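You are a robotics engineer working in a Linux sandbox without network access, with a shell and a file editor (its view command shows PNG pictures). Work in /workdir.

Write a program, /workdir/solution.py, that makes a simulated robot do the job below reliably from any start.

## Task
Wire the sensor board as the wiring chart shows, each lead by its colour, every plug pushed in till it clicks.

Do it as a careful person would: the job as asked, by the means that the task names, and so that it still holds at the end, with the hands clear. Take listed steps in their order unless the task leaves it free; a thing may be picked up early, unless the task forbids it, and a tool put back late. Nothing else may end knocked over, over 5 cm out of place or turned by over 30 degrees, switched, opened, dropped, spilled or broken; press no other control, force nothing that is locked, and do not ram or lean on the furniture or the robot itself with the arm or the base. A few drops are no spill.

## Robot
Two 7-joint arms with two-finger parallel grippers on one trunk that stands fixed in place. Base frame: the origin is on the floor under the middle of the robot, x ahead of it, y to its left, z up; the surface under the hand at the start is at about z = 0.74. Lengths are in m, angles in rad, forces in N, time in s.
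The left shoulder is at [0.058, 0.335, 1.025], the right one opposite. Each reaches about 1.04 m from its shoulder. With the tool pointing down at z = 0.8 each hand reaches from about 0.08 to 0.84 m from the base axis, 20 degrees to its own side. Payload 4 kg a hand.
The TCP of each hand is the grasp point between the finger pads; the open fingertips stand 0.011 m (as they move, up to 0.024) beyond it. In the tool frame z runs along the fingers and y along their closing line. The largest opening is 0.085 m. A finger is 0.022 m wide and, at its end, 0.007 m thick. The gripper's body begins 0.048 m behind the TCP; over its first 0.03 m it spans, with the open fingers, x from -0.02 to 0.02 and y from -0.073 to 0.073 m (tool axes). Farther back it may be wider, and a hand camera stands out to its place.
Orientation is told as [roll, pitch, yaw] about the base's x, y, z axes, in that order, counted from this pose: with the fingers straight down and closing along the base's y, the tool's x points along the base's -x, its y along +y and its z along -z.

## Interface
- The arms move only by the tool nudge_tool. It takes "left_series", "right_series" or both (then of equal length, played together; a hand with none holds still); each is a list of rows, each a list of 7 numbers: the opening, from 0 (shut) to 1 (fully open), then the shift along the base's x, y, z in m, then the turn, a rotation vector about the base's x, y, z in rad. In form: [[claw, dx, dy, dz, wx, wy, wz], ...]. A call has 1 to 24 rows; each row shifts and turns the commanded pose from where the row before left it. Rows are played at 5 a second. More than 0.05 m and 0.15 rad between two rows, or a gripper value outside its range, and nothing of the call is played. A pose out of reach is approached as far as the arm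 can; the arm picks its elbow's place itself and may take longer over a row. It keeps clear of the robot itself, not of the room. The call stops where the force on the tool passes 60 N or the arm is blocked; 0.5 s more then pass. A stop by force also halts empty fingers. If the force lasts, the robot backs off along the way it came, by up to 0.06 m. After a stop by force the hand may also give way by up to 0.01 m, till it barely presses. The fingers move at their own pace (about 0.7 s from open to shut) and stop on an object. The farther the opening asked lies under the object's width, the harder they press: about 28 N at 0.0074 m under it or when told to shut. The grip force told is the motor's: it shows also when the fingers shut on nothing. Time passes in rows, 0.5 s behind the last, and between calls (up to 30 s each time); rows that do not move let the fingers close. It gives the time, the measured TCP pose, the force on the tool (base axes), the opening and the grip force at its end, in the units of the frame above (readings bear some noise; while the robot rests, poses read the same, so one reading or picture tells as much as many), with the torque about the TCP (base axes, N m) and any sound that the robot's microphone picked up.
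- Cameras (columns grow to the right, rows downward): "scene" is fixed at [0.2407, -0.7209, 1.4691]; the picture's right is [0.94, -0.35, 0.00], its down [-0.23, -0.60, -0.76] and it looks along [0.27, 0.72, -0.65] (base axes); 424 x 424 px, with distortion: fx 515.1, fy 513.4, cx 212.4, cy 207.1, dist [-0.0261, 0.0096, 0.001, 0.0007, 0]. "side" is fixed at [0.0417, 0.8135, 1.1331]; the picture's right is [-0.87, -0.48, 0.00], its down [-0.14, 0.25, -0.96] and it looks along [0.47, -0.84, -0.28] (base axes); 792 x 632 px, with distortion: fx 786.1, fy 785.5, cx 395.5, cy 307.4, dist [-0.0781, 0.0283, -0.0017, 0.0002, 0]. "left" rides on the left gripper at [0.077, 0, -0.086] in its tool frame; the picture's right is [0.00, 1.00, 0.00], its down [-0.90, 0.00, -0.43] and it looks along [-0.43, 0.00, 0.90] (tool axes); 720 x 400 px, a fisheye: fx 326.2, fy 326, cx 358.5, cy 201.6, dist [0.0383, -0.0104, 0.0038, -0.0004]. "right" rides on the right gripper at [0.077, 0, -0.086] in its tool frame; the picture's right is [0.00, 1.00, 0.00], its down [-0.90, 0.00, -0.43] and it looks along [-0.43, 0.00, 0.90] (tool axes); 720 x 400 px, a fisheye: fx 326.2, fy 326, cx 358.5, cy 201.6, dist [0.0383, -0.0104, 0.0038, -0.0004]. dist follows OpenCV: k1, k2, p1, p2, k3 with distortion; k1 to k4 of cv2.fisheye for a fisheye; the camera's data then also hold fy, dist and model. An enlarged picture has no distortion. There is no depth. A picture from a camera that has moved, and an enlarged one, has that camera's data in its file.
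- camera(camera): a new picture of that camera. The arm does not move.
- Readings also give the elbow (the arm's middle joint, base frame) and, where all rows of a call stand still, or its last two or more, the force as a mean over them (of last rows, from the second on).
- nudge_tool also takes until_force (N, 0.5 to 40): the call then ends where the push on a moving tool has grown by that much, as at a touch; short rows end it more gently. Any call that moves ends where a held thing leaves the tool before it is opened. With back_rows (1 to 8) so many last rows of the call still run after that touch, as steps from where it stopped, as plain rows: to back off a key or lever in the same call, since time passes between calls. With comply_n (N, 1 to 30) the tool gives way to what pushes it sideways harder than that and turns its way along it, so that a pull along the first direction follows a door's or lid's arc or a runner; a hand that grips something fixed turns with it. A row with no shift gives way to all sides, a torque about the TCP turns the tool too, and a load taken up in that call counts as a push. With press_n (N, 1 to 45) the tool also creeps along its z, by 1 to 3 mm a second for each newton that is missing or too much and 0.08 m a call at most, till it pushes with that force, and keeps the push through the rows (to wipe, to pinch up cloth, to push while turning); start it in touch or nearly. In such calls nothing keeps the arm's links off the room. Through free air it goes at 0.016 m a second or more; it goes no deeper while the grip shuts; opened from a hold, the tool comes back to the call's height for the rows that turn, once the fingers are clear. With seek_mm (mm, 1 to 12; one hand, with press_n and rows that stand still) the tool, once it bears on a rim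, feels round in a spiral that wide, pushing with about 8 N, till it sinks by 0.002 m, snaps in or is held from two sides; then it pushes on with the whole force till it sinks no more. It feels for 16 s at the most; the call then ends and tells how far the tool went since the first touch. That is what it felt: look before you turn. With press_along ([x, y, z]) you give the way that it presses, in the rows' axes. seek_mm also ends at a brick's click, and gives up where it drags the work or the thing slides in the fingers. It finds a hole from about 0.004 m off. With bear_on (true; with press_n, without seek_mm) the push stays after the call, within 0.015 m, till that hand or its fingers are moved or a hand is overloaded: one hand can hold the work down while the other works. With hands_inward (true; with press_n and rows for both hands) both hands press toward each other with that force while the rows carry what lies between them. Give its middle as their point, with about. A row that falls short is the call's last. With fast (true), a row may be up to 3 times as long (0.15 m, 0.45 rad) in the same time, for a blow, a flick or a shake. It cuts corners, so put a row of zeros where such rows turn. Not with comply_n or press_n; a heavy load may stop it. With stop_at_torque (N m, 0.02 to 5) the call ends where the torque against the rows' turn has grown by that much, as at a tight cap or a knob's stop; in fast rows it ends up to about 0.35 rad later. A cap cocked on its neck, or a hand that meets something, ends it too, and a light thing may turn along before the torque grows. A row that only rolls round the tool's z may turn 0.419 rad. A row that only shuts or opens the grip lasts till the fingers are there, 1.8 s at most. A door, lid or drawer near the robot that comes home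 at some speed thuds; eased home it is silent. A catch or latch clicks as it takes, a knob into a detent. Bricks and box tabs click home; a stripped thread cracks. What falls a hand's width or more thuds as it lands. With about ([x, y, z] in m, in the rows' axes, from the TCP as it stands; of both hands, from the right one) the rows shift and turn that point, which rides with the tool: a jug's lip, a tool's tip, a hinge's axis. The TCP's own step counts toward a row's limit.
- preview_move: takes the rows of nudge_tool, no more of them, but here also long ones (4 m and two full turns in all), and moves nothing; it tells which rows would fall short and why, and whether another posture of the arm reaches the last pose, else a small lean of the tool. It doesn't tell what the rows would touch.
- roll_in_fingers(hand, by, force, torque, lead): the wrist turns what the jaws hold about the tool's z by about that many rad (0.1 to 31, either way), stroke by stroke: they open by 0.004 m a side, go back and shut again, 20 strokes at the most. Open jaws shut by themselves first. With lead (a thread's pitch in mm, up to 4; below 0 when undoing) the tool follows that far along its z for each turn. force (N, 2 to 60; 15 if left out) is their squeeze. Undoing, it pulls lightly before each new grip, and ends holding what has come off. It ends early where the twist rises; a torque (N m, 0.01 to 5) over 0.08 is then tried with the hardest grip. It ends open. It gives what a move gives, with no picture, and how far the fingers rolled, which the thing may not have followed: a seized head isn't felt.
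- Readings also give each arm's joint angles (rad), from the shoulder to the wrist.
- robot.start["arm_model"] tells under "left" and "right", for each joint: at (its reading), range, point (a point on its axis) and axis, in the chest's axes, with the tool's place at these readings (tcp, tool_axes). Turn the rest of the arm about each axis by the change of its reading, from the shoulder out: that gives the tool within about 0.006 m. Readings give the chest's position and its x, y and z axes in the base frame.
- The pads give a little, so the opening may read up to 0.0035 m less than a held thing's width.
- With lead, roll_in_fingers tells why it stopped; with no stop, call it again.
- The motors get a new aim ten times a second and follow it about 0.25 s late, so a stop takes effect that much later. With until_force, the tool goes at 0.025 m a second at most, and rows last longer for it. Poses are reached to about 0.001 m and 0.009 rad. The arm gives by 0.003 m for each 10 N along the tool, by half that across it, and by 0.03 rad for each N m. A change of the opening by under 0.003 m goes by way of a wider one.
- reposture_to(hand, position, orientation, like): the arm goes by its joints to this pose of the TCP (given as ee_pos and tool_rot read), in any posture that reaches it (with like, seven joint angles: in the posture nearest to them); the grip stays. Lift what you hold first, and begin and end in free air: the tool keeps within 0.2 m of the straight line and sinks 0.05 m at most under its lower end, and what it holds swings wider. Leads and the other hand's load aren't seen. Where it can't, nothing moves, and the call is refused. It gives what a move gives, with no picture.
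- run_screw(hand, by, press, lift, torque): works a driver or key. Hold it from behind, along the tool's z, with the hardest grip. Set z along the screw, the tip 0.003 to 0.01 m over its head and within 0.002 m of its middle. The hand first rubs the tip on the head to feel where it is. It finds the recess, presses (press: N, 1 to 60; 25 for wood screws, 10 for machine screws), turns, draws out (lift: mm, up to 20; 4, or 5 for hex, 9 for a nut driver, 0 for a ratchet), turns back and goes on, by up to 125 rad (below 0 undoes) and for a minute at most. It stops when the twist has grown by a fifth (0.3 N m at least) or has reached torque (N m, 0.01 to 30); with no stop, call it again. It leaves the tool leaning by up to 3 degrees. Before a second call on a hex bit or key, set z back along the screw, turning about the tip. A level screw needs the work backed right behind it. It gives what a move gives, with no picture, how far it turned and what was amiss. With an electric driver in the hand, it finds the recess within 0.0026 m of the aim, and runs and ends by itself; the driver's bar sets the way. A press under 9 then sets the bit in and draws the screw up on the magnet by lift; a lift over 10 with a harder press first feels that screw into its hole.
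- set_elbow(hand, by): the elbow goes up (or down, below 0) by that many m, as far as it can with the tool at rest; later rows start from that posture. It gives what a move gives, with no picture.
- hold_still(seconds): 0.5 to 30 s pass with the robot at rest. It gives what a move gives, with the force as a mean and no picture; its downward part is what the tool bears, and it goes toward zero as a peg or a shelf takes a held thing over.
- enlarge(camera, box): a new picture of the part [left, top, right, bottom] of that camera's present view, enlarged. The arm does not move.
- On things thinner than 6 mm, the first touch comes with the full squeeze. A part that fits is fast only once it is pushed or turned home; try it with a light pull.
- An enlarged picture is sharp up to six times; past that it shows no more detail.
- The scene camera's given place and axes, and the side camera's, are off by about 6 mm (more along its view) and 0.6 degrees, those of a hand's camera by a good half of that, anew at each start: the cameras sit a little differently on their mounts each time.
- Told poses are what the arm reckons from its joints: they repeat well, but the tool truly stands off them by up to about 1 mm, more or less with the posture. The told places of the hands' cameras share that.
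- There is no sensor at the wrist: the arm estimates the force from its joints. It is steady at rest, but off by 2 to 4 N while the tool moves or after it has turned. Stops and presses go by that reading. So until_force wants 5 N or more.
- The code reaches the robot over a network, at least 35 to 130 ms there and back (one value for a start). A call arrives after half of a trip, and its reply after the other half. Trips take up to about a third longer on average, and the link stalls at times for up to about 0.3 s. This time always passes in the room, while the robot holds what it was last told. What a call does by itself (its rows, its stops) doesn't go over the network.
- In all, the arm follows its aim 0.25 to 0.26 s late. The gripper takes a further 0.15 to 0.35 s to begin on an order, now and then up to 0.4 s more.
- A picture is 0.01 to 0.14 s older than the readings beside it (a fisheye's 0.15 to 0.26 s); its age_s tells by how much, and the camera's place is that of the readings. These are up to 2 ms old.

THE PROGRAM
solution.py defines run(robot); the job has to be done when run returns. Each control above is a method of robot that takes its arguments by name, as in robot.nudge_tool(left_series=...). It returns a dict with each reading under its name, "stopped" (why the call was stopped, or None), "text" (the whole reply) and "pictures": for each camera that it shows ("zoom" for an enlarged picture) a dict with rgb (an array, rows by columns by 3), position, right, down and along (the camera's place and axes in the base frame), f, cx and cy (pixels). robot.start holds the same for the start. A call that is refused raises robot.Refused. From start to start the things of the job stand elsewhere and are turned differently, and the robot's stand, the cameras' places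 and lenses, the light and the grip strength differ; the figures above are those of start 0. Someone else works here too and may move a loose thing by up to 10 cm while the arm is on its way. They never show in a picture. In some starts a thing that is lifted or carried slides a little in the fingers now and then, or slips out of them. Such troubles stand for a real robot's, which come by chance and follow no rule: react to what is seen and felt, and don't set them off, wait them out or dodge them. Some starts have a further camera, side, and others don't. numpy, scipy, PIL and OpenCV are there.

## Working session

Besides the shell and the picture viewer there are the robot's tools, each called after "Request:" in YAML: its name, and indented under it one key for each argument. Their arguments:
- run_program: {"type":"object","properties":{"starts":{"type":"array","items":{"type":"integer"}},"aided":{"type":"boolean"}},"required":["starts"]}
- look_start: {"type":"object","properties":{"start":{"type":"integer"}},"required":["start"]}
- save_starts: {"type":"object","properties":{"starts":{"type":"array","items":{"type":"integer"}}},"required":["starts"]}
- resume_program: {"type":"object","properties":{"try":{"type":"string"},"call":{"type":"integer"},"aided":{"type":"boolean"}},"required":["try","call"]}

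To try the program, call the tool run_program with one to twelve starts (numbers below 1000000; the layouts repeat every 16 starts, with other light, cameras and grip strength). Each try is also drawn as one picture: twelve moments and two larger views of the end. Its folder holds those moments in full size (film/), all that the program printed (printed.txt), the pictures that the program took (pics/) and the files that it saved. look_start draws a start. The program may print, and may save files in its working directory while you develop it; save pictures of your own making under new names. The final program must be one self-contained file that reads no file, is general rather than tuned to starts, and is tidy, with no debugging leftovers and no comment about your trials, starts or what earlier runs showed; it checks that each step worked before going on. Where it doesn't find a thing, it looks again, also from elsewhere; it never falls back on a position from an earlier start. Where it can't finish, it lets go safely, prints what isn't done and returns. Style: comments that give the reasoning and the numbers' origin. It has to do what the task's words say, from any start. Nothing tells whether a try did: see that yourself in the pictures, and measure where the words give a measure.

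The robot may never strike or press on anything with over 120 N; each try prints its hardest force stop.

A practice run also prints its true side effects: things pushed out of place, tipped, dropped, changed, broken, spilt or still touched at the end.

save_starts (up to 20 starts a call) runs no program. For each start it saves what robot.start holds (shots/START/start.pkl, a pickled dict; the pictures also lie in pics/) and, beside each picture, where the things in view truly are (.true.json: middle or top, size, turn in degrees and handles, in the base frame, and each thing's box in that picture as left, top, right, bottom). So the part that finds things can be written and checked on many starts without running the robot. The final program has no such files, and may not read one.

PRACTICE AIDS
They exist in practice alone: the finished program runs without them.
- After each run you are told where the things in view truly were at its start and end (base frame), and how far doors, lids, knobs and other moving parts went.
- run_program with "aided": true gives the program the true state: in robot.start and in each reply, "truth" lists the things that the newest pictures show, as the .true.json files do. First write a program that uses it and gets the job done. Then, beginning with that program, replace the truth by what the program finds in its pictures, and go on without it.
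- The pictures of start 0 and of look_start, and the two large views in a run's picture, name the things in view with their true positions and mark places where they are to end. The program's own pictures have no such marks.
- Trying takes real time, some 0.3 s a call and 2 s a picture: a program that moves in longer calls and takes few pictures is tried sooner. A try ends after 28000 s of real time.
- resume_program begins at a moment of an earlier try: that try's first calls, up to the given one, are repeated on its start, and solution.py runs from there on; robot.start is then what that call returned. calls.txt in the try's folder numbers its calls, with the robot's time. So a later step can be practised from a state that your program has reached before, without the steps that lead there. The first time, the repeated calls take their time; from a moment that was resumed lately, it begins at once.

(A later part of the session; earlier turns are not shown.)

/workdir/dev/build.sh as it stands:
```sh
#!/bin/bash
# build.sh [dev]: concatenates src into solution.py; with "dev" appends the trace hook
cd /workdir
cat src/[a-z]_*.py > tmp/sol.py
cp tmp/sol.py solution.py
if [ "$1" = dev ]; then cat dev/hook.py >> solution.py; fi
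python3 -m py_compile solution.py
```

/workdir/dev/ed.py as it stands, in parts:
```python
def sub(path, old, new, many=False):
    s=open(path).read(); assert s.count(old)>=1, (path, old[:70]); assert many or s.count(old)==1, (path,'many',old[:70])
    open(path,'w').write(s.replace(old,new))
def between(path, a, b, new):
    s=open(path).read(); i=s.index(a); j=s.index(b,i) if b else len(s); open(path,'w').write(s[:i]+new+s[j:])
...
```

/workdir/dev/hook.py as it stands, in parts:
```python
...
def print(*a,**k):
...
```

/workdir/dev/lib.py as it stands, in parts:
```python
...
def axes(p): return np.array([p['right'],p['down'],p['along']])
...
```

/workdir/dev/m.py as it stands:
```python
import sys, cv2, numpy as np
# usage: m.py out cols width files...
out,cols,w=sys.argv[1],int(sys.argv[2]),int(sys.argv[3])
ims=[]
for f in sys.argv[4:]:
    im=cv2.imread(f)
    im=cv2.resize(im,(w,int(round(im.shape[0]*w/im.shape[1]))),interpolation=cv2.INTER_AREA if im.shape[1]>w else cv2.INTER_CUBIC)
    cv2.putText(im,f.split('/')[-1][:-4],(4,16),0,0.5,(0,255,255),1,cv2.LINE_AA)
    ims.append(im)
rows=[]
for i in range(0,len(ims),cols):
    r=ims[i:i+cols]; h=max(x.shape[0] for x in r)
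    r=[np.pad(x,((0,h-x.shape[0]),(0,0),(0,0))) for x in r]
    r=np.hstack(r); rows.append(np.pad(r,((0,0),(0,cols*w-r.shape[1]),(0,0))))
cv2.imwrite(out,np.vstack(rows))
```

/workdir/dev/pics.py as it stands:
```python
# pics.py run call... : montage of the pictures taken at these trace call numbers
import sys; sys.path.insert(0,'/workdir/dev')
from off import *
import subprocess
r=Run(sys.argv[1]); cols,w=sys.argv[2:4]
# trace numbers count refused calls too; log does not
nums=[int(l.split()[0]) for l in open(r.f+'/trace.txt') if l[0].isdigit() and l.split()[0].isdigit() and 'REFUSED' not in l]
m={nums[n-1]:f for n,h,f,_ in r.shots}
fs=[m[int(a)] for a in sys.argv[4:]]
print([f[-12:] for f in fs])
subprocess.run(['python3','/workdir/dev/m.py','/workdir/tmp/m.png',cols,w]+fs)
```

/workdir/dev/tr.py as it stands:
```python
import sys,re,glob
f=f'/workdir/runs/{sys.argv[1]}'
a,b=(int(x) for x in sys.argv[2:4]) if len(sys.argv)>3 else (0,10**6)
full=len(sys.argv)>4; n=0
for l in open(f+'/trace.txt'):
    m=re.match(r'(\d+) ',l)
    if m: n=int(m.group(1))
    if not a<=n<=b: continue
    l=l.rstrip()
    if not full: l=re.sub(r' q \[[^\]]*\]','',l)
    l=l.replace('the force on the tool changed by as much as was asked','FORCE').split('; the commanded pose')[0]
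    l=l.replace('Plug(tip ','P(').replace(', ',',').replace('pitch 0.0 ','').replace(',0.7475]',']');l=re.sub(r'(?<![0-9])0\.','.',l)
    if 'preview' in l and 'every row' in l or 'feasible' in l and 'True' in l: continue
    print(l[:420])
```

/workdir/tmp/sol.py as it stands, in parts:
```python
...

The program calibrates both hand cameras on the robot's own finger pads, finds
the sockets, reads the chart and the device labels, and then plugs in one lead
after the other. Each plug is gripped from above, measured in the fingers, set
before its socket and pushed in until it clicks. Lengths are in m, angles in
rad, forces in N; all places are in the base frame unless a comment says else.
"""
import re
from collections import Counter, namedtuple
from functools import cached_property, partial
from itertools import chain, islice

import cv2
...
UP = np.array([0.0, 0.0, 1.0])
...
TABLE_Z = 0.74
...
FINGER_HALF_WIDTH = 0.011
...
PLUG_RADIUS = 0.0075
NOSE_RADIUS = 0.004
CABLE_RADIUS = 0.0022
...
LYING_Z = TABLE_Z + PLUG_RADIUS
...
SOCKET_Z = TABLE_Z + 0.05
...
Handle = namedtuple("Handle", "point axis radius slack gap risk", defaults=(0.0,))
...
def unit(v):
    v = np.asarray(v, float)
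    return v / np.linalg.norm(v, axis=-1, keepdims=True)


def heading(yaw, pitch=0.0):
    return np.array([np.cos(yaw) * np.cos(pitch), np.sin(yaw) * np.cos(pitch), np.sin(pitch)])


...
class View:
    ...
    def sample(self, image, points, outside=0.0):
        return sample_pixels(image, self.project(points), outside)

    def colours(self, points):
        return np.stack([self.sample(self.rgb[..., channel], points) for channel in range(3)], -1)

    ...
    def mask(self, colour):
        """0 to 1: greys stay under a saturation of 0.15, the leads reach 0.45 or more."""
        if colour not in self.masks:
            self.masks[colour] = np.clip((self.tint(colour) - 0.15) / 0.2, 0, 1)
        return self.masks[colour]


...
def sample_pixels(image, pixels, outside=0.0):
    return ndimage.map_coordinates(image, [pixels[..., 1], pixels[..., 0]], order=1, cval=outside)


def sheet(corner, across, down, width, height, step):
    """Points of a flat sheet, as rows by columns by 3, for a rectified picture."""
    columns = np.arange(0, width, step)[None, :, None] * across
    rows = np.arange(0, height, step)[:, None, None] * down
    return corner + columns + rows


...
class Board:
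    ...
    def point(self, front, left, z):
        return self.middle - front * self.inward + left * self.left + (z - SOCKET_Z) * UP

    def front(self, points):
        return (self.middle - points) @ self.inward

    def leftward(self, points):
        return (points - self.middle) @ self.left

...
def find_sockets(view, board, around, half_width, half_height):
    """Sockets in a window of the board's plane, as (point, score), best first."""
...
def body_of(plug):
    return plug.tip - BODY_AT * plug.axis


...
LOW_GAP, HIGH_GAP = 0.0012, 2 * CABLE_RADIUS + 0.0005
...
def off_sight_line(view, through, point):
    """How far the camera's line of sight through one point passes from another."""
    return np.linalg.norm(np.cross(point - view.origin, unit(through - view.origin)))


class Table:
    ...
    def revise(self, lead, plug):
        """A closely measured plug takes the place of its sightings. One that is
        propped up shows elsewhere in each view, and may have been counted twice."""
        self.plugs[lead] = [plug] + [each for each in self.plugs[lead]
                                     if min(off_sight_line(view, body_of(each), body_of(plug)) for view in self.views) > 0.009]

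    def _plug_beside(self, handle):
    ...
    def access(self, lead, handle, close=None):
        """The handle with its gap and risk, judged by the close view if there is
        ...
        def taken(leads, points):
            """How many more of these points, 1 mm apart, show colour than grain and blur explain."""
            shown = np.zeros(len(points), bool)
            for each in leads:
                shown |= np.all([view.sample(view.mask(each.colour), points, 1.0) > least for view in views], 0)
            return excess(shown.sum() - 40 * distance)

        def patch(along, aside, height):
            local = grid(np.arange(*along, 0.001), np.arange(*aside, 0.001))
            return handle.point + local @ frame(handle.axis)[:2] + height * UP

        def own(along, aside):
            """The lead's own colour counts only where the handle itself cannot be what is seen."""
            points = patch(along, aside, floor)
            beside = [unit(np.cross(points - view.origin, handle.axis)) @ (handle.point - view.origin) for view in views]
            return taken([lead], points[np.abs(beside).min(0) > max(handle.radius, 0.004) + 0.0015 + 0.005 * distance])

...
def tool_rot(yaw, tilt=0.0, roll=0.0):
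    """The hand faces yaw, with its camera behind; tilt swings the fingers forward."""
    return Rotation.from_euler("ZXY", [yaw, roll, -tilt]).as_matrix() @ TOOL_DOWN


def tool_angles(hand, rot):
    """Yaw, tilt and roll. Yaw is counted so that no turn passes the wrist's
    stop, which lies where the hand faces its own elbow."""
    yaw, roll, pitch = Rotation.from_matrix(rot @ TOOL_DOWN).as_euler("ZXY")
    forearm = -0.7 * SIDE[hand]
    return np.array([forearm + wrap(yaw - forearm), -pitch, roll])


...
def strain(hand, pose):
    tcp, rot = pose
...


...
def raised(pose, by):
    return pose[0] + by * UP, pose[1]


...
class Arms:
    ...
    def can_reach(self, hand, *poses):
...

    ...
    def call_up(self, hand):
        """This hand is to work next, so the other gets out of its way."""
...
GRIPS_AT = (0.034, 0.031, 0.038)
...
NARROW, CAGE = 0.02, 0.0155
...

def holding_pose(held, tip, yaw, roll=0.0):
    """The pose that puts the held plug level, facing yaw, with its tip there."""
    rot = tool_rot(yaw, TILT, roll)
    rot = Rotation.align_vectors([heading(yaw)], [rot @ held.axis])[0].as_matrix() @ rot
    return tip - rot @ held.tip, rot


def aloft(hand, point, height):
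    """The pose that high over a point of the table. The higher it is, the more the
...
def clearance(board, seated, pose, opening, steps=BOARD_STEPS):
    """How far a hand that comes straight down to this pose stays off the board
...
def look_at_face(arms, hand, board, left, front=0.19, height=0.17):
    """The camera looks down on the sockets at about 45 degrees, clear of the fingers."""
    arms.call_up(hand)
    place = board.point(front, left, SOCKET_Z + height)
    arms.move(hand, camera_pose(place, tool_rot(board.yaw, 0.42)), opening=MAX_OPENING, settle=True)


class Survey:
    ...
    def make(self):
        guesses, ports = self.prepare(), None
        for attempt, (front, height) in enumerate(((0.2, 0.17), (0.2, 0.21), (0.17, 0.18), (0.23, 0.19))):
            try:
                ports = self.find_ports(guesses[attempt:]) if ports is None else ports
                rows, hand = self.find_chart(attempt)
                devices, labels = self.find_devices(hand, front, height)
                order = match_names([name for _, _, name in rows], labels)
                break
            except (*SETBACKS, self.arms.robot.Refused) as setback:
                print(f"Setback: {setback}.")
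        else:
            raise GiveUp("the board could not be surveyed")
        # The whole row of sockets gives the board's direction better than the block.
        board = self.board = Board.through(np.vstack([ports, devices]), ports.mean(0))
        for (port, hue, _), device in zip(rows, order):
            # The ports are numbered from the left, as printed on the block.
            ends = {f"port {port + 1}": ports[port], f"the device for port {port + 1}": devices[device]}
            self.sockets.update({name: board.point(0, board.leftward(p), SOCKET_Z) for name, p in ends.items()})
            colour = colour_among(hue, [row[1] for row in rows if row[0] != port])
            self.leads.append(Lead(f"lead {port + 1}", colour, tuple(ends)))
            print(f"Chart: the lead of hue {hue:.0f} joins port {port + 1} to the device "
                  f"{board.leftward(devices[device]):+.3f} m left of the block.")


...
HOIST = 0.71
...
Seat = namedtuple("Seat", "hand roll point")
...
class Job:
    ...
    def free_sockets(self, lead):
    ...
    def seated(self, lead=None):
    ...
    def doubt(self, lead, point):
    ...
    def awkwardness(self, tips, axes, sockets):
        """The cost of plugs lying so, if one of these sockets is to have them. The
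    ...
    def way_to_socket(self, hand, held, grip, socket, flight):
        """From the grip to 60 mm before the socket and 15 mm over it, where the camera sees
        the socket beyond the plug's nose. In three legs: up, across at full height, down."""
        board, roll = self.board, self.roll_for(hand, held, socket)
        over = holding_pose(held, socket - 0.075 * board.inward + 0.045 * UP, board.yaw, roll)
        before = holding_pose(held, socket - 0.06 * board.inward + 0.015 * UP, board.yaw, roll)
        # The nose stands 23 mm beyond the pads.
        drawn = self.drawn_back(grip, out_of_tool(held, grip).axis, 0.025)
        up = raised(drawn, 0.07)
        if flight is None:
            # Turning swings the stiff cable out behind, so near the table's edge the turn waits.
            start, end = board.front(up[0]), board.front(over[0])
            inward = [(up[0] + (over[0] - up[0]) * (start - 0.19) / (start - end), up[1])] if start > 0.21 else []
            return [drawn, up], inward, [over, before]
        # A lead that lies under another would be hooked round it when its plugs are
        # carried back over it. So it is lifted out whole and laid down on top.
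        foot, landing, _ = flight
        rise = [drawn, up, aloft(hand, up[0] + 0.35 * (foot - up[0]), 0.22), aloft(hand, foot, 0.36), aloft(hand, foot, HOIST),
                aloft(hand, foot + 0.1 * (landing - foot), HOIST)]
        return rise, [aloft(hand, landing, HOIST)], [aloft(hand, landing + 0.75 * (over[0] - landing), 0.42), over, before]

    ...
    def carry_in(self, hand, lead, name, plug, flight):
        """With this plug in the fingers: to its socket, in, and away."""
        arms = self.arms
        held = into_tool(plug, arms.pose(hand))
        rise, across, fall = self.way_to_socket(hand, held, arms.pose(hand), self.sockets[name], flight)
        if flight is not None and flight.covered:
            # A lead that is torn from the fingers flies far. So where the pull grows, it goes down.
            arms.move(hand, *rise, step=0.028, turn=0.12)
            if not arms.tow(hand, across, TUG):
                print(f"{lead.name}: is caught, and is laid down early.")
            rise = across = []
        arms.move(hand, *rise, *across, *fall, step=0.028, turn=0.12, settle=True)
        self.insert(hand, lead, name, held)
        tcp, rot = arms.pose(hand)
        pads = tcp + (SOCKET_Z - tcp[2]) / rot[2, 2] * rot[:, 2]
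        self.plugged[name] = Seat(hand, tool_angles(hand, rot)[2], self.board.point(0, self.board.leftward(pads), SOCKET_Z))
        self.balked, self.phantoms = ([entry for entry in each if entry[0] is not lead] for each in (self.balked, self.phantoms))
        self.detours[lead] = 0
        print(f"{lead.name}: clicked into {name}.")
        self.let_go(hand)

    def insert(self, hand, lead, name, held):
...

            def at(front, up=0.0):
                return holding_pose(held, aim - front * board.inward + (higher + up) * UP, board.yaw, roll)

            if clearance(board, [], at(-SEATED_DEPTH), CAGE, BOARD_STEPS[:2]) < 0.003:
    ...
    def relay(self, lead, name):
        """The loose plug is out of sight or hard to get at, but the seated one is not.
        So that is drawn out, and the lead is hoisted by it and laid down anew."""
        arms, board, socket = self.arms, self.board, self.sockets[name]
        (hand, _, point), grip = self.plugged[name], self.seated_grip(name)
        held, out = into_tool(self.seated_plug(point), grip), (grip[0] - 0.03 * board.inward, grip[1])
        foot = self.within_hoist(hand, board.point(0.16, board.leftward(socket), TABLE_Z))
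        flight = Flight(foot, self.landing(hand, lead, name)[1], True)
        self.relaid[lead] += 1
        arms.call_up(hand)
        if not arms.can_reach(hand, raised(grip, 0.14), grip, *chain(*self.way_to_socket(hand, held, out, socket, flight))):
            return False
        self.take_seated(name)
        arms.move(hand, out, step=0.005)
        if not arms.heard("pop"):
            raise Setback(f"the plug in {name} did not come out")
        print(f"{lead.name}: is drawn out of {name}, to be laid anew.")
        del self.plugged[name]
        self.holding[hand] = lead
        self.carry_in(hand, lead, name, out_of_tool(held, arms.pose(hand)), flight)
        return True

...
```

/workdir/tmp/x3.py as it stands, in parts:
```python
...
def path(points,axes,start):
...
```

```bash
cd /workdir; awk 'length>120' tmp/sol.py | wc -l; awk 'length>110' tmp/sol.py | wc -l;  awk 'length>130' tmp/sol.py | wc -l; python3 dev/tr.py 028_start141 26 50 | cut -c1-200; python3 dev/tr.py 028_start142 143 168 | cut -c1-200
```

```text
30
76
8
26 nudge l t70 [.5681,-.0119,.821] [.0,-.23,-1.78] F [-1.2,2.8,-5.5] op .0356
27 enlarge l
   > fit_lying_plug  = P([.555,-.0524] yaw -104 sc 1.00)
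   > clutter 1 ooo
28 nudge l t72 [.568,-.0119,.8212] [.0,-.23,-1.78] F [-1.5,2.5,-6.1] op .0216
29 nudge l t73 [.5644,-.0158,.7883] [-.0,-.23,-1.82] F [-2.6,2.6,-3.5] op .0216
30 nudge l t75 [.564,-.015,.7674] [-.0,-.23,-1.82] F [.5,-1.9,-.3] op .0216
## squeeze [left,lead 1,H([.563,-.019] yaw -104 s .034)]
31 nudge l t76 [.564,-.0148,.7674] [.0,-.24,-1.82] F [-1.4,-1.7,-1.7] op .0148
32 nudge l t82 [.5363,.2242,1.0642] [-.0,-.68,-.22] F [.2,-.7,.7] op .0148
33 nudge l t87 [.5126,.105,1.3458] [-.01,-1.09,-.42] F [-.2,-1.8,-.7] op .0148
34 nudge l t92 [.546,-.2192,.8931] [-.37,-.29,.01] F [2.0,-2.4,2.7] op .0148
35 nudge l t94 [.5633,-.234,.8221] [-.41,-.22,.1] F [2.3,-2.1,1.7] op .0148
36 enlarge l
   > fit_held_plug  = P([.6,-.2424,.8032] yaw -0 pitch -1.9 sc .91)
   > sockets []
37 nudge l t96 [.6182,-.2329,.8078] [-.41,-.24,.1] F [-.5,-3.3,3.7] op .0148
38 nudge l t99 [.6334,-.2332,.8037] [-.4,-.22,.09] F [1.9,-2.0,-2.2] op .0148 stopped in row 9 (left hand): FORCE
39 nudge l t101 [.5626,-.2322,.8232] [-.41,-.25,.11] F [.5,.9,-2.6] op .0151
40 enlarge l
   > fit_held_plug  = P([.5975,-.2395,.8061] yaw 0 pitch .6 sc .80)
   > sockets []
41 nudge l t103 [.6199,-.2336,.8076] [-.41,-.24,.11] F [.2,-1.7,-1.8] op .0151
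42 nudge l t105 [.6342,-.2332,.8039] [-.4,-.22,.09] F [2.3,-.7,-1.7] op .0148 stopped in row 9 (left hand): FORCE
43 nudge l t108 [.5648,-.2332,.8226] [-.41,-.24,.11] F [2.2,.8,-.3] op .0151
44 enlarge l
   > fit_held_plug  = P([.5977,-.2404,.8068] yaw 0 pitch 1.4 sc .82)
   > sockets []
45 nudge l t110 [.623,-.2328,.808] [-.41,-.22,.1] F [-.2,2.0,-.1] op .0151
46 nudge l t112 [.6373,-.2337,.8032] [-.4,-.19,.09] F [2.8,-3.6,-1.4] op .0148 stopped in row 9 (left hand): FORCE
47 nudge l t114 [.5675,-.2333,.8231] [-.41,-.22,.1] F [2.3,-3.0,-.4] op .0148
48 enlarge l
   > fit_held_plug  = P([.5977,-.2403,.8088] yaw 0 pitch 3.6 sc .60)
   > sockets []
PRINT Setback: the plug of lead 1 is held so that the hand would meet the board.
## recover []
49 nudge l t116 [.5404,-.2332,.8242] [-.41,-.22,.1] F [1.9,-2.3,-.7] op .0148
## lay_down [left,lead 1,H([.541,-.233] yaw 0 s .034),None]
143 enlarge l
   > fit_lying_plug  = P([.4348,-.0826] yaw -78 sc .78)
   > clutter 1 HH(1.2)
144 nudge l t320 [.4258,-.0405,.8225] [-.0,-.23,-1.36] F [-1.7,1.5,-.3] op .0225
145 nudge l t322 [.4271,-.0434,.7917] [.0,-.23,-1.36] F [-2.2,.8,1.7] op .0225
146 nudge l t323 [.4266,-.0441,.771] [.0,-.23,-1.36] F [3.1,.4,-.1] op .0225
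## squeeze [left,lead 3,H([.428,-.049] yaw -78 s .034)]
147 nudge l t325 [.4271,-.0443,.7711] [.01,-.23,-1.36] F [3.5,-.5,-.6] op .0145
148 nudge l t330 [.4177,.2483,1.1794] [-.01,-.84,-.24] F [.5,-1.3,-5.1] op .0145
149 nudge l t336 [.4829,.3211,1.3463] [.0,-1.09,-.01] F [.2,.0,-4.3] op .0145
150 nudge l t341 [.5031,-.0338,.8417] [-.0,-.23,.0] F [2.7,.0,-.6] op .0145
151 nudge l t343 [.5116,-.0339,.8269] [-.0,-.23,.0] F [3.1,-.9,-2.4] op .0145
152 enlarge l
   > fit_held_plug  = P([.546,-.034,.8065] yaw 0 pitch .8 sc .85)
   > sockets [(1.1,-.4,.94)]
153 nudge l t345 [.5698,-.0321,.8107] [.0,-.21,.0] F [3.1,-.3,-.3] op .0145
154 nudge l t347 [.582,-.0329,.8087] [.0,-.2,-.0] F [-2.4,-.3,-2.3] op .0145 stopped in row 8 (left hand): FORCE
155 nudge l t350 [.5153,-.0316,.8275] [-.0,-.24,.0] F [.2,.8,-2.4] op .0145
156 enlarge l
   > fit_held_plug  = P([.5493,-.0317,.8068] yaw 1 pitch -1.1 sc .93)
   > sockets [(1.0,-.4,.95)]
157 nudge l t352 [.5698,-.0315,.8097] [-.0,-.26,-.0] F [.0,-.3,-1.6] op .0145
158 nudge l t354 [.5805,-.0328,.8079] [.0,-.24,-.0] F [-.8,-.1,-1.0] op .0145 stopped in row 8 (left hand): FORCE
159 nudge l t356 [.5152,-.0325,.8267] [.0,-.28,.0] F [.5,-.3,-.5] op .0145
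160 enlarge l
   > fit_held_plug  = P([.5493,-.0323,.8075] yaw 0 pitch .5 sc .95)
   > sockets [(1.1,-.6,.94)]
161 nudge l t359 [.5707,-.032,.8097] [-.0,-.27,-.0] F [-1.8,-.1,1.1] op .0145
162 nudge l t361 [.581,-.0329,.808] [.0,-.24,-.01] F [1.8,-.1,-.3] op .0145 stopped in row 8 (left hand): FORCE
163 nudge l t364 [.5147,-.0327,.8244] [-.0,-.28,.0] F [1.2,.3,-1.9] op .0145
164 enlarge l
   > fit_held_plug  = P([.5491,-.0324,.8058] yaw 0 pitch .7 sc 1.00)
   > sockets [(1.5,.6,.95)]
165 nudge l t366 [.5701,-.0319,.8085] [.0,-.26,-.0] F [3.1,.7,-.6] op .0145
166 nudge l t368 [.5804,-.0329,.808] [.0,-.25,-.01] F [-3.5,-.8,-1.9] op .0145 stopped in row 7 (left hand): FORCE
167 nudge l t370 [.5154,-.0312,.8233] [-.0,-.28,-.01] F [-.5,-1.3,-2.3] op .0145
PRINT Setback: the plug of lead 3 did not click into port 3.
## recover []
168 nudge l t371 [.4892,-.032,.8232] [-.0,-.28,-.01] F [-.7,-.8,-.6] op .0145
## lay_down [left,lead 3,H([.489,-.031] yaw -1 s .034),None]
```

```bash
cd /workdir; python3 dev/pics.py 028_start141 3 420 36 40 48; cp tmp/m.png tmp/m2.png; python3 dev/pics.py 028_start142 3 420 152 156 164
```

```text
['048_zoom.png', '053_zoom.png', '063_zoom.png']
['183_zoom.png', '187_zoom.png', '196_zoom.png']
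```

View /workdir/tmp/m2.png

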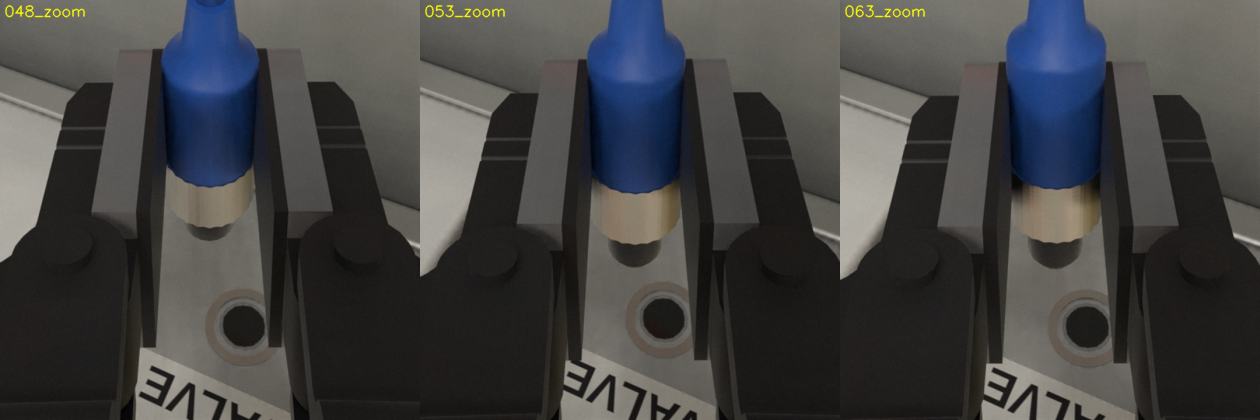

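View /workdir/tmp/m.png

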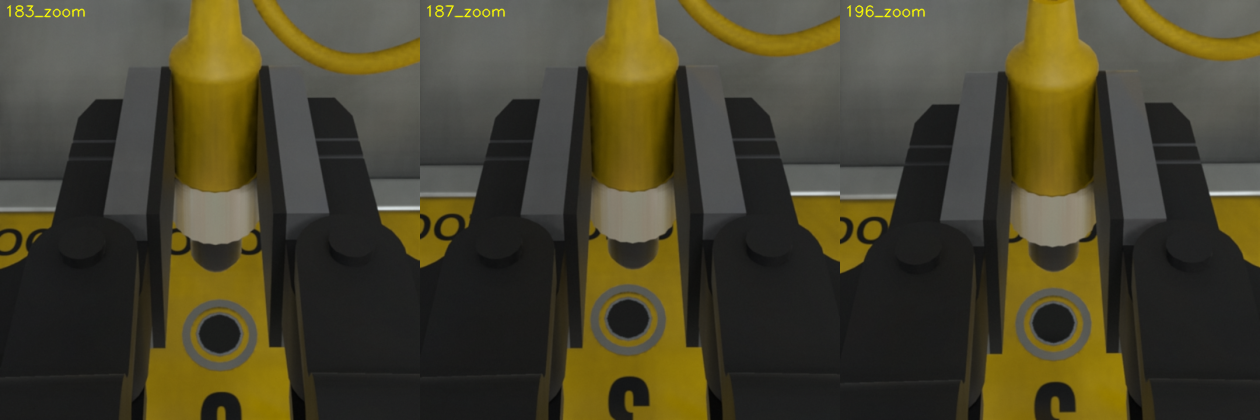

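```bash
cd /workdir; cat dev/ed.py; grep -n '.\{121,\}' src/*.py
```

```text
def sub(path, old, new, many=False):
    s=open(path).read(); assert s.count(old)>=1, (path, old[:70]); assert many or s.count(old)==1, (path,'many',old[:70])
    open(path,'w').write(s.replace(old,new))
def between(path, a, b, new):
    s=open(path).read(); i=s.index(a); j=s.index(b,i) if b else len(s); open(path,'w').write(s[:i]+new+s[j:])
A,B,C,D,E,F,G,H,I=('/workdir/src/'+n for n in 'a_head.py b_view.py c_board.py d_plug.py e_table.py f_arms.py g_grip.py h_survey.py i_job.py'.split())
src/d_plug.py:45:        body = view.sample(tint, sheet(tips[best] - 0.026 * axis[best] + 0.012 * left[best], -left[best], -axis[best], 0.024, 0.016, 0.001))
src/d_plug.py:175:    return not find_sockets(view, board, socket, 0.005, 0.005) and view.sample(view.mask(lead.colour), points).mean() > 0.3
src/e_table.py:21:    crest = np.flatnonzero(np.all([ridge[rows, columns] >= sample_pixels(ridge, pixels + s * across) for s in (-1, 1)], 0))
src/e_table.py:32:    return np.vstack([starts[lost | (far < 0.005)] + far * onward[lost | (far < 0.005)] for far in np.arange(0, 0.015, 0.001)])
src/e_table.py:68:    return Handle(point, plug.axis, PLUG_RADIUS if at > 0 else NOSE_RADIUS, at, max(LOW_GAP, point[2] - TABLE_Z - 0.015))
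src/e_table.py:86:    near = [handle._replace(point=point, axis=axis * np.sign(axis @ handle.axis), slack=handle.slack - (point - handle.point) @ handle.axis)
src/e_table.py:125:            seated = any(off_sight_line(view, body_of(plug), socket - 0.025 * self.board.inward) < 0.015 for socket in sockets)
src/e_table.py:154:                                     if min(off_sight_line(view, body_of(each), body_of(plug)) for view in self.views) > 0.009]
src/e_table.py:198:            beside = [unit(np.cross(points - view.origin, handle.axis)) @ (handle.point - view.origin) for view in views]
src/e_table.py:205:            clutter = own(pads, across) + max(taken(others, patch(pads, across, up)) for up in np.arange(0, 0.045, 0.008))
src/e_table.py:214:                top = patch((tip - 0.017 + 0.01 * distance if each is lead else back, tip - 0.003), (-0.003, 0.004), 0.004)
src/e_table.py:230:        return sample_pixels(self._room, (points - self.area[0, 0]) @ np.array([-self.board.left, self.board.inward]).T / 0.002)
src/e_table.py:254:        return ((view.colours(line) - own) @ step > 0.7 * step @ step) & (np.linalg.norm(line[:, None] - theirs, axis=2).min(1) < 0.008)
src/e_table.py:302:        good &= ~np.any((np.linalg.norm(points[:, None] - points, axis=2) < FINGER_HALF_WIDTH) & (np.abs(axes @ axes.T) < 0.85), 1)
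src/e_table.py:304:        lying = np.all([each.sample(cv2.dilate(each.mask(lead.colour), disc(5)), points, 1.0) > 0.2 for each in self.views], 0)
src/e_table.py:306:        return handles + [Handle(points[i], toward[i], CABLE_RADIUS, slack[i], 0.0, risk[i]) for i in np.flatnonzero(good)], end
src/f_arms.py:174:                self.state = self._note(self.robot.reposture_to(hand=hand, position=place.tolist(), orientation=[0.0, -tilt, 0.0], like=FLIPPED))
src/i_job.py:164:        foot = self.board.point(np.clip(self.board.front(foot), 0.13, 0.19), np.clip(self.board.leftward(foot), -0.48, 0.48), TABLE_Z)
src/i_job.py:234:        best = min((self.table.access(lead, each, view) for each in handles), key=lambda h: (h.risk, h.gap), default=None)
src/i_job.py:299:        rise = [drawn, up, aloft(hand, up[0] + 0.35 * (foot - up[0]), 0.22), aloft(hand, foot, 0.36), aloft(hand, foot, HOIST),
src/i_job.py:301:        return rise, [aloft(hand, landing, HOIST)], [aloft(hand, landing + 0.75 * (over[0] - landing), 0.42), over, before]
src/i_job.py:310:        if not arms.can_reach(hand, raised(poses[0], 0.14), *poses, *chain(*self.way_to_socket(hand, held, poses[-1], socket, flight)), pushed):
src/i_job.py:343:        self.plugged[name] = Seat(hand, tool_angles(hand, rot)[2], self.board.point(0, self.board.leftward(pads), SOCKET_Z))
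src/i_job.py:344:        self.balked, self.phantoms = ([entry for entry in each if entry[0] is not lead] for each in (self.balked, self.phantoms))
src/i_job.py:420:        if not arms.can_reach(hand, raised(grip, 0.14), grip, *chain(*self.way_to_socket(hand, held, out, socket, flight))):
src/i_job.py:439:            cost = 8 * handle.slack + 2 * (self.doubt(lead, handle.point) + handle.risk + table.access(lead, handle).risk)
src/i_job.py:457:        near = [each for each in near if clearance(board, self.seated(), pinch(each, facing), opening_for(each)) > 0.002]
src/i_job.py:486:        cost += self.awkwardness(spots + handle.slack * axes, axes, [self.sockets[name] for name in self.free_sockets(lead)])
src/i_job.py:509:        fit = ((pose, rise) for pose, rise in poses if strain(hand, pose) < 1.5 and clearance(board, self.seated(), pose, NARROW) > 0.01
src/i_job.py:537:                handle = Handle(np.r_[tcp[:2], LYING_Z], heading(tool_angles(hand, rot)[0]), PLUG_RADIUS, GRIPS_AT[0], LOW_GAP)
```

```bash
cd /workdir; cat > tmp/e12.py <<'EOF'
import sys; sys.path.insert(0,'dev')
from ed import *
between(A,'The program calibrates','"""\nimport re','''The program calibrates both hand cameras on the robot's own finger pads, finds
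the sockets, and reads the chart and the device labels. Then it plugs in one
lead after the other: a plug is gripped from above, measured in the fingers,
set before its socket and pushed in until it clicks. By its first plug a lead
is hoisted clear of the others and laid down on top of them. A plug that cannot
be gripped where it lies is shifted first, or its lead is laid anew. At the end
every plug is looked at and pushed home once more.

Lengths are in m, angles in rad, forces in N; all places are in the base frame
unless a comment says else.
''')
sub(D,'''        body = view.sample(tint, sheet(tips[best] - 0.026 * axis[best] + 0.012 * left[best], -left[best], -axis[best], 0.024, 0.016, 0.001))
''','''        corner = tips[best] - 0.026 * axis[best] + 0.012 * left[best]
        body = view.sample(tint, sheet(corner, -left[best], -axis[best], 0.024, 0.016, 0.001))
''')
sub(D,'''    return not find_sockets(view, board, socket, 0.005, 0.005) and view.sample(view.mask(lead.colour), points).mean() > 0.3
''','''    coloured = view.sample(view.mask(lead.colour), points).mean() > 0.3
    return not find_sockets(view, board, socket, 0.005, 0.005) and coloured
''')
sub(E,'''    crest = np.flatnonzero(np.all([ridge[rows, columns] >= sample_pixels(ridge, pixels + s * across) for s in (-1, 1)], 0))
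''','''    flanks = np.maximum(sample_pixels(ridge, pixels - across), sample_pixels(ridge, pixels + across))
    crest = np.flatnonzero(ridge[rows, columns] >= flanks)
''')
sub(E,'''    return np.vstack([starts[lost | (far < 0.005)] + far * onward[lost | (far < 0.005)] for far in np.arange(0, 0.015, 0.001)])
''','''    return np.vstack([(starts + far * onward)[lost | (far < 0.005)] for far in np.arange(0, 0.015, 0.001)])
''')
sub(E,'''    return Handle(point, plug.axis, PLUG_RADIUS if at > 0 else NOSE_RADIUS, at, max(LOW_GAP, point[2] - TABLE_Z - 0.015))
''','''    gap = max(LOW_GAP, point[2] - TABLE_Z - 0.015)
    return Handle(point, plug.axis, PLUG_RADIUS if at > 0 else NOSE_RADIUS, at, gap)
''')
sub(E,'''axis=axis * np.sign(axis @ handle.axis), slack=''','''axis=axis * np.sign(axis @ handle.axis),
                            slack=''')
sub(E,'''            seated = any(off_sight_line(view, body_of(plug), socket - 0.025 * self.board.inward) < 0.015 for socket in sockets)
''','''            seated = any(off_sight_line(view, body_of(plug), socket - 0.025 * self.board.inward) < 0.015
                         for socket in sockets)
''')
sub(E,'''        self.plugs[lead] = [plug] + [each for each in self.plugs[lead]
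                                     if min(off_sight_line(view, body_of(each), body_of(plug)) for view in self.views) > 0.009]
''','''        others = [each for each in self.plugs[lead]
                  if min(off_sight_line(view, body_of(each), body_of(plug)) for view in self.views) > 0.009]
        self.plugs[lead] = [plug] + others
''')
sub(E,'''            beside = [unit(np.cross(points - view.origin, handle.axis)) @ (handle.point - view.origin) for view in views]
''','''            beside = [unit(np.cross(points - view.origin, handle.axis)) @ (handle.point - view.origin)
                      for view in views]
''')
sub(E,'''            clutter = own(pads, across) + max(taken(others, patch(pads, across, up)) for up in np.arange(0, 0.045, 0.008))
''','''            heights = np.arange(0, 0.045, 0.008)
            clutter = own(pads, across) + max(taken(others, patch(pads, across, height)) for height in heights)
''')
sub(E,'''                top = patch((tip - 0.017 + 0.01 * distance if each is lead else back, tip - 0.003), (-0.003, 0.004), 0.004)
''','''                begin = tip - 0.017 + 0.01 * distance if each is lead else back
                top = patch((begin, tip - 0.003), (-0.003, 0.004), 0.004)
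''')
sub(E,'''        return sample_pixels(self._room, (points - self.area[0, 0]) @ np.array([-self.board.left, self.board.inward]).T / 0.002)
''','''        pixels = (points - self.area[0, 0]) @ np.array([-self.board.left, self.board.inward]).T / 0.002
        return sample_pixels(self._room, pixels)
''')
sub(E,'''        return ((view.colours(line) - own) @ step > 0.7 * step @ step) & (np.linalg.norm(line[:, None] - theirs, axis=2).min(1) < 0.008)
''','''        near = np.linalg.norm(line[:, None] - theirs, axis=2).min(1) < 0.008
        return near & ((view.colours(line) - own) @ step > 0.7 * step @ step)
''')
sub(E,'''        good &= ~np.any((np.linalg.norm(points[:, None] - points, axis=2) < FINGER_HALF_WIDTH) & (np.abs(axes @ axes.T) < 0.85), 1)
''','''        near = np.linalg.norm(points[:, None] - points, axis=2) < FINGER_HALF_WIDTH
        good &= ~np.any(near & (np.abs(axes @ axes.T) < 0.85), 1)
''')
sub(E,'''points, 1.0) > 0.2 for each in self.views], 0)''','''points, 1.0) > 0.2
                        for each in self.views], 0)''')
sub(E,'''        return handles + [Handle(points[i], toward[i], CABLE_RADIUS, slack[i], 0.0, risk[i]) for i in np.flatnonzero(good)], end
''','''        handles += [Handle(points[i], toward[i], CABLE_RADIUS, slack[i], 0.0, risk[i]) for i in np.flatnonzero(good)]
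        return handles, end
''')
sub(F,'''position=place.tolist(), orientation=''','''position=place.tolist(),
                                                                orientation=''')
sub(I,'''        foot = self.board.point(np.clip(self.board.front(foot), 0.13, 0.19), np.clip(self.board.leftward(foot), -0.48, 0.48), TABLE_Z)
''','''        board = self.board
        foot = board.point(np.clip(board.front(foot), 0.13, 0.19), np.clip(board.leftward(foot), -0.48, 0.48), TABLE_Z)
''')
sub(I,'''        best = min((self.table.access(lead, each, view) for each in handles), key=lambda h: (h.risk, h.gap), default=None)
''','''        judged = [self.table.access(lead, each, view) for each in handles]
        best = min(judged, key=lambda each: (each.risk, each.gap), default=None)
''')
sub(I,'''aloft(hand, foot, 0.36), aloft(hand, foot, HOIST),
                aloft(hand, foot + 0.1 * (landing - foot), HOIST)]
        return rise, [aloft(hand, landing, HOIST)], [aloft(hand, landing + 0.75 * (over[0] - landing), 0.42), over, before]
''','''aloft(hand, foot, 0.36),
                aloft(hand, foot, HOIST), aloft(hand, foot + 0.1 * (landing - foot), HOIST)]
        fall = [aloft(hand, landing + 0.75 * (over[0] - landing), 0.42), over, before]
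        return rise, [aloft(hand, landing, HOIST)], fall
''')
sub(I,'''        arms.call_up(hand)
        if not arms.can_reach(hand, raised(poses[0], 0.14), *poses, *chain(*self.way_to_socket(hand, held, poses[-1], socket, flight)), pushed):
''','''        legs = self.way_to_socket(hand, held, poses[-1], socket, flight)
        arms.call_up(hand)
        if not arms.can_reach(hand, raised(poses[0], 0.14), *poses, *chain(*legs), pushed):
''')
sub(I,'''        self.plugged[name] = Seat(hand, tool_angles(hand, rot)[2], self.board.point(0, self.board.leftward(pads), SOCKET_Z))
        self.balked, self.phantoms = ([entry for entry in each if entry[0] is not lead] for each in (self.balked, self.phantoms))
''','''        self.plugged[name] = Seat(hand, tool_angles(hand, rot)[2], board.point(0, board.leftward(pads), SOCKET_Z))
        self.balked = [(each, place) for each, place in self.balked if each is not lead]
        self.phantoms = [(each, place) for each, place in self.phantoms if each is not lead]
''')
sub(I,'''        """With this plug in the fingers: to its socket, in, and away."""
        arms = self.arms
''','''        """With this plug in the fingers: to its socket, in, and away."""
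        arms, board = self.arms, self.board
''')
sub(I,'''        self.relaid[lead] += 1
        arms.call_up(hand)
        if not arms.can_reach(hand, raised(grip, 0.14), grip, *chain(*self.way_to_socket(hand, held, out, socket, flight))):
''','''        legs = self.way_to_socket(hand, held, out, socket, flight)
        self.relaid[lead] += 1
        arms.call_up(hand)
        if not arms.can_reach(hand, raised(grip, 0.14), grip, *chain(*legs)):
''')
sub(I,'''            cost = 8 * handle.slack + 2 * (self.doubt(lead, handle.point) + handle.risk + table.access(lead, handle).risk)
''','''            risk = self.doubt(lead, handle.point) + handle.risk + table.access(lead, handle).risk
            cost = 8 * handle.slack + 2 * risk
''')
sub(I,'''        near = [each for each in near if clearance(''','''        near = [each for each in near
                if clearance(''')
sub(I,'''        cost += self.awkwardness(spots + handle.slack * axes, axes, [self.sockets[name] for name in self.free_sockets(lead)])
''','''        sockets = [self.sockets[name] for name in self.free_sockets(lead)]
        cost += self.awkwardness(spots + handle.slack * axes, axes, sockets)
''')
sub(I,'''        fit = ((pose, rise) for pose, rise in poses if strain(hand, pose) < 1.5 and clearance(board, self.seated(), pose, NARROW) > 0.01
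''','''        fit = ((pose, rise) for pose, rise in poses
               if strain(hand, pose) < 1.5 and clearance(board, self.seated(), pose, NARROW) > 0.01
''')
sub(I,'''                handle = Handle(np.r_[tcp[:2], LYING_Z], heading(tool_angles(hand, rot)[0]), PLUG_RADIUS, GRIPS_AT[0], LOW_GAP)
''','''                facing = heading(tool_angles(hand, rot)[0])
                handle = Handle(np.r_[tcp[:2], LYING_Z], facing, PLUG_RADIUS, GRIPS_AT[0], LOW_GAP)
''')
# viewing pose along the rolled hand
sub(G,'''def holding_pose(held, tip, yaw, roll=0.0):
    """The pose that puts the held plug level, facing yaw, with its tip there."""
''','''def holding_pose(held, tip, yaw, roll=0.0, above=0.0):
    """The pose that puts the held plug level, facing yaw, with its tip there or that far
    above. Above rolls with the hand, so that the place stays in sight between the fingers."""
''')
sub(G,"    return tip - rot @ held.tip, rot\n","    return tip - above * tool_rot(yaw, 0.0, roll)[:, 2] - rot @ held.tip, rot\n")
sub(I,"holding_pose(held, socket - 0.075 * board.inward + 0.045 * UP, board.yaw, roll)","holding_pose(held, socket - 0.075 * board.inward, board.yaw, roll, 0.045)")
sub(I,"holding_pose(held, socket - 0.06 * board.inward + 0.015 * UP, board.yaw, roll)","holding_pose(held, socket - 0.06 * board.inward, board.yaw, roll, 0.015)")
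sub(I,'''            def at(front, up=0.0):
                return holding_pose(held, aim - front * board.inward + (higher + up) * UP, board.yaw, roll)
''','''            def at(front, above=0.0):
                return holding_pose(held, aim - front * board.inward, board.yaw, roll, higher + above)
''')
EOF
python3 tmp/e12.py && dev/build.sh dev; grep -n '.\{121,\}' src/*.py
cat > tmp/lint.py <<'EOF'
import ast,sys,re
src=open('/workdir/tmp/sol.py').read(); t=ast.parse(src)
names=[n.id for n in ast.walk(t) if isinstance(n,ast.Name) and isinstance(n.ctx,ast.Load)]+[n.attr for n in ast.walk(t) if isinstance(n,ast.Attribute) and isinstance(n.ctx,ast.Load)]
S=set(names)
for n in ast.walk(t):
    if isinstance(n,(ast.FunctionDef,ast.ClassDef)) and n.name not in S and not n.name.startswith('__'): print('unused def',n.name)
    if isinstance(n,(ast.Import,ast.ImportFrom)):
        for a in n.names:
            if (a.asname or a.name) not in S: print('unused import',a.name)
    if isinstance(n,ast.Attribute) and isinstance(n.ctx,ast.Store) and n.attr not in S: print('unused attr',n.attr)
for n in t.body:
    if isinstance(n,ast.Assign):
        for x in ast.walk(n):
            if isinstance(x,ast.Name) and isinstance(x.ctx,ast.Store) and x.id not in S: print('unused const',x.id)
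import builtins
G={x.id for n in t.body if isinstance(n,ast.Assign) for x in ast.walk(n) if isinstance(x,ast.Name) and isinstance(x.ctx,ast.Store)}|{n.name for n in t.body if isinstance(n,(ast.FunctionDef,ast.ClassDef))}|{(a.asname or a.name) for n in t.body if isinstance(n,(ast.Import,ast.ImportFrom)) for a in n.names}|set(dir(builtins))
def fns(b):
    for n in b:
        if isinstance(n,ast.FunctionDef): yield n
        if isinstance(n,ast.ClassDef): yield from fns(n.body)
for f in fns(t.body):
    st={x.id for x in ast.walk(f) if isinstance(x,ast.Name) and isinstance(x.ctx,ast.Store)}|{a.arg for x in ast.walk(f) if isinstance(x,ast.arguments) for a in x.args+x.kwonlyargs+[y for y in (x.vararg,x.kwarg) if y]}|{x.name for x in ast.walk(f) if isinstance(x,(ast.FunctionDef,ast.ExceptHandler)) and x is not f and x.name}
    ld={x.id for x in ast.walk(f) if isinstance(x,ast.Name) and isinstance(x.ctx,ast.Load)}
    for v in st-ld-{'_','self','cls'}: print('unused local',f.name,v)
    for v in ld-st-G: print('UNDEFINED',f.name,v)
EOF
python3 tmp/lint.py
```

```text
unused def run
```

```bash
cd /workdir; cp -r src old/src_v12
```

```text
(no output)
```

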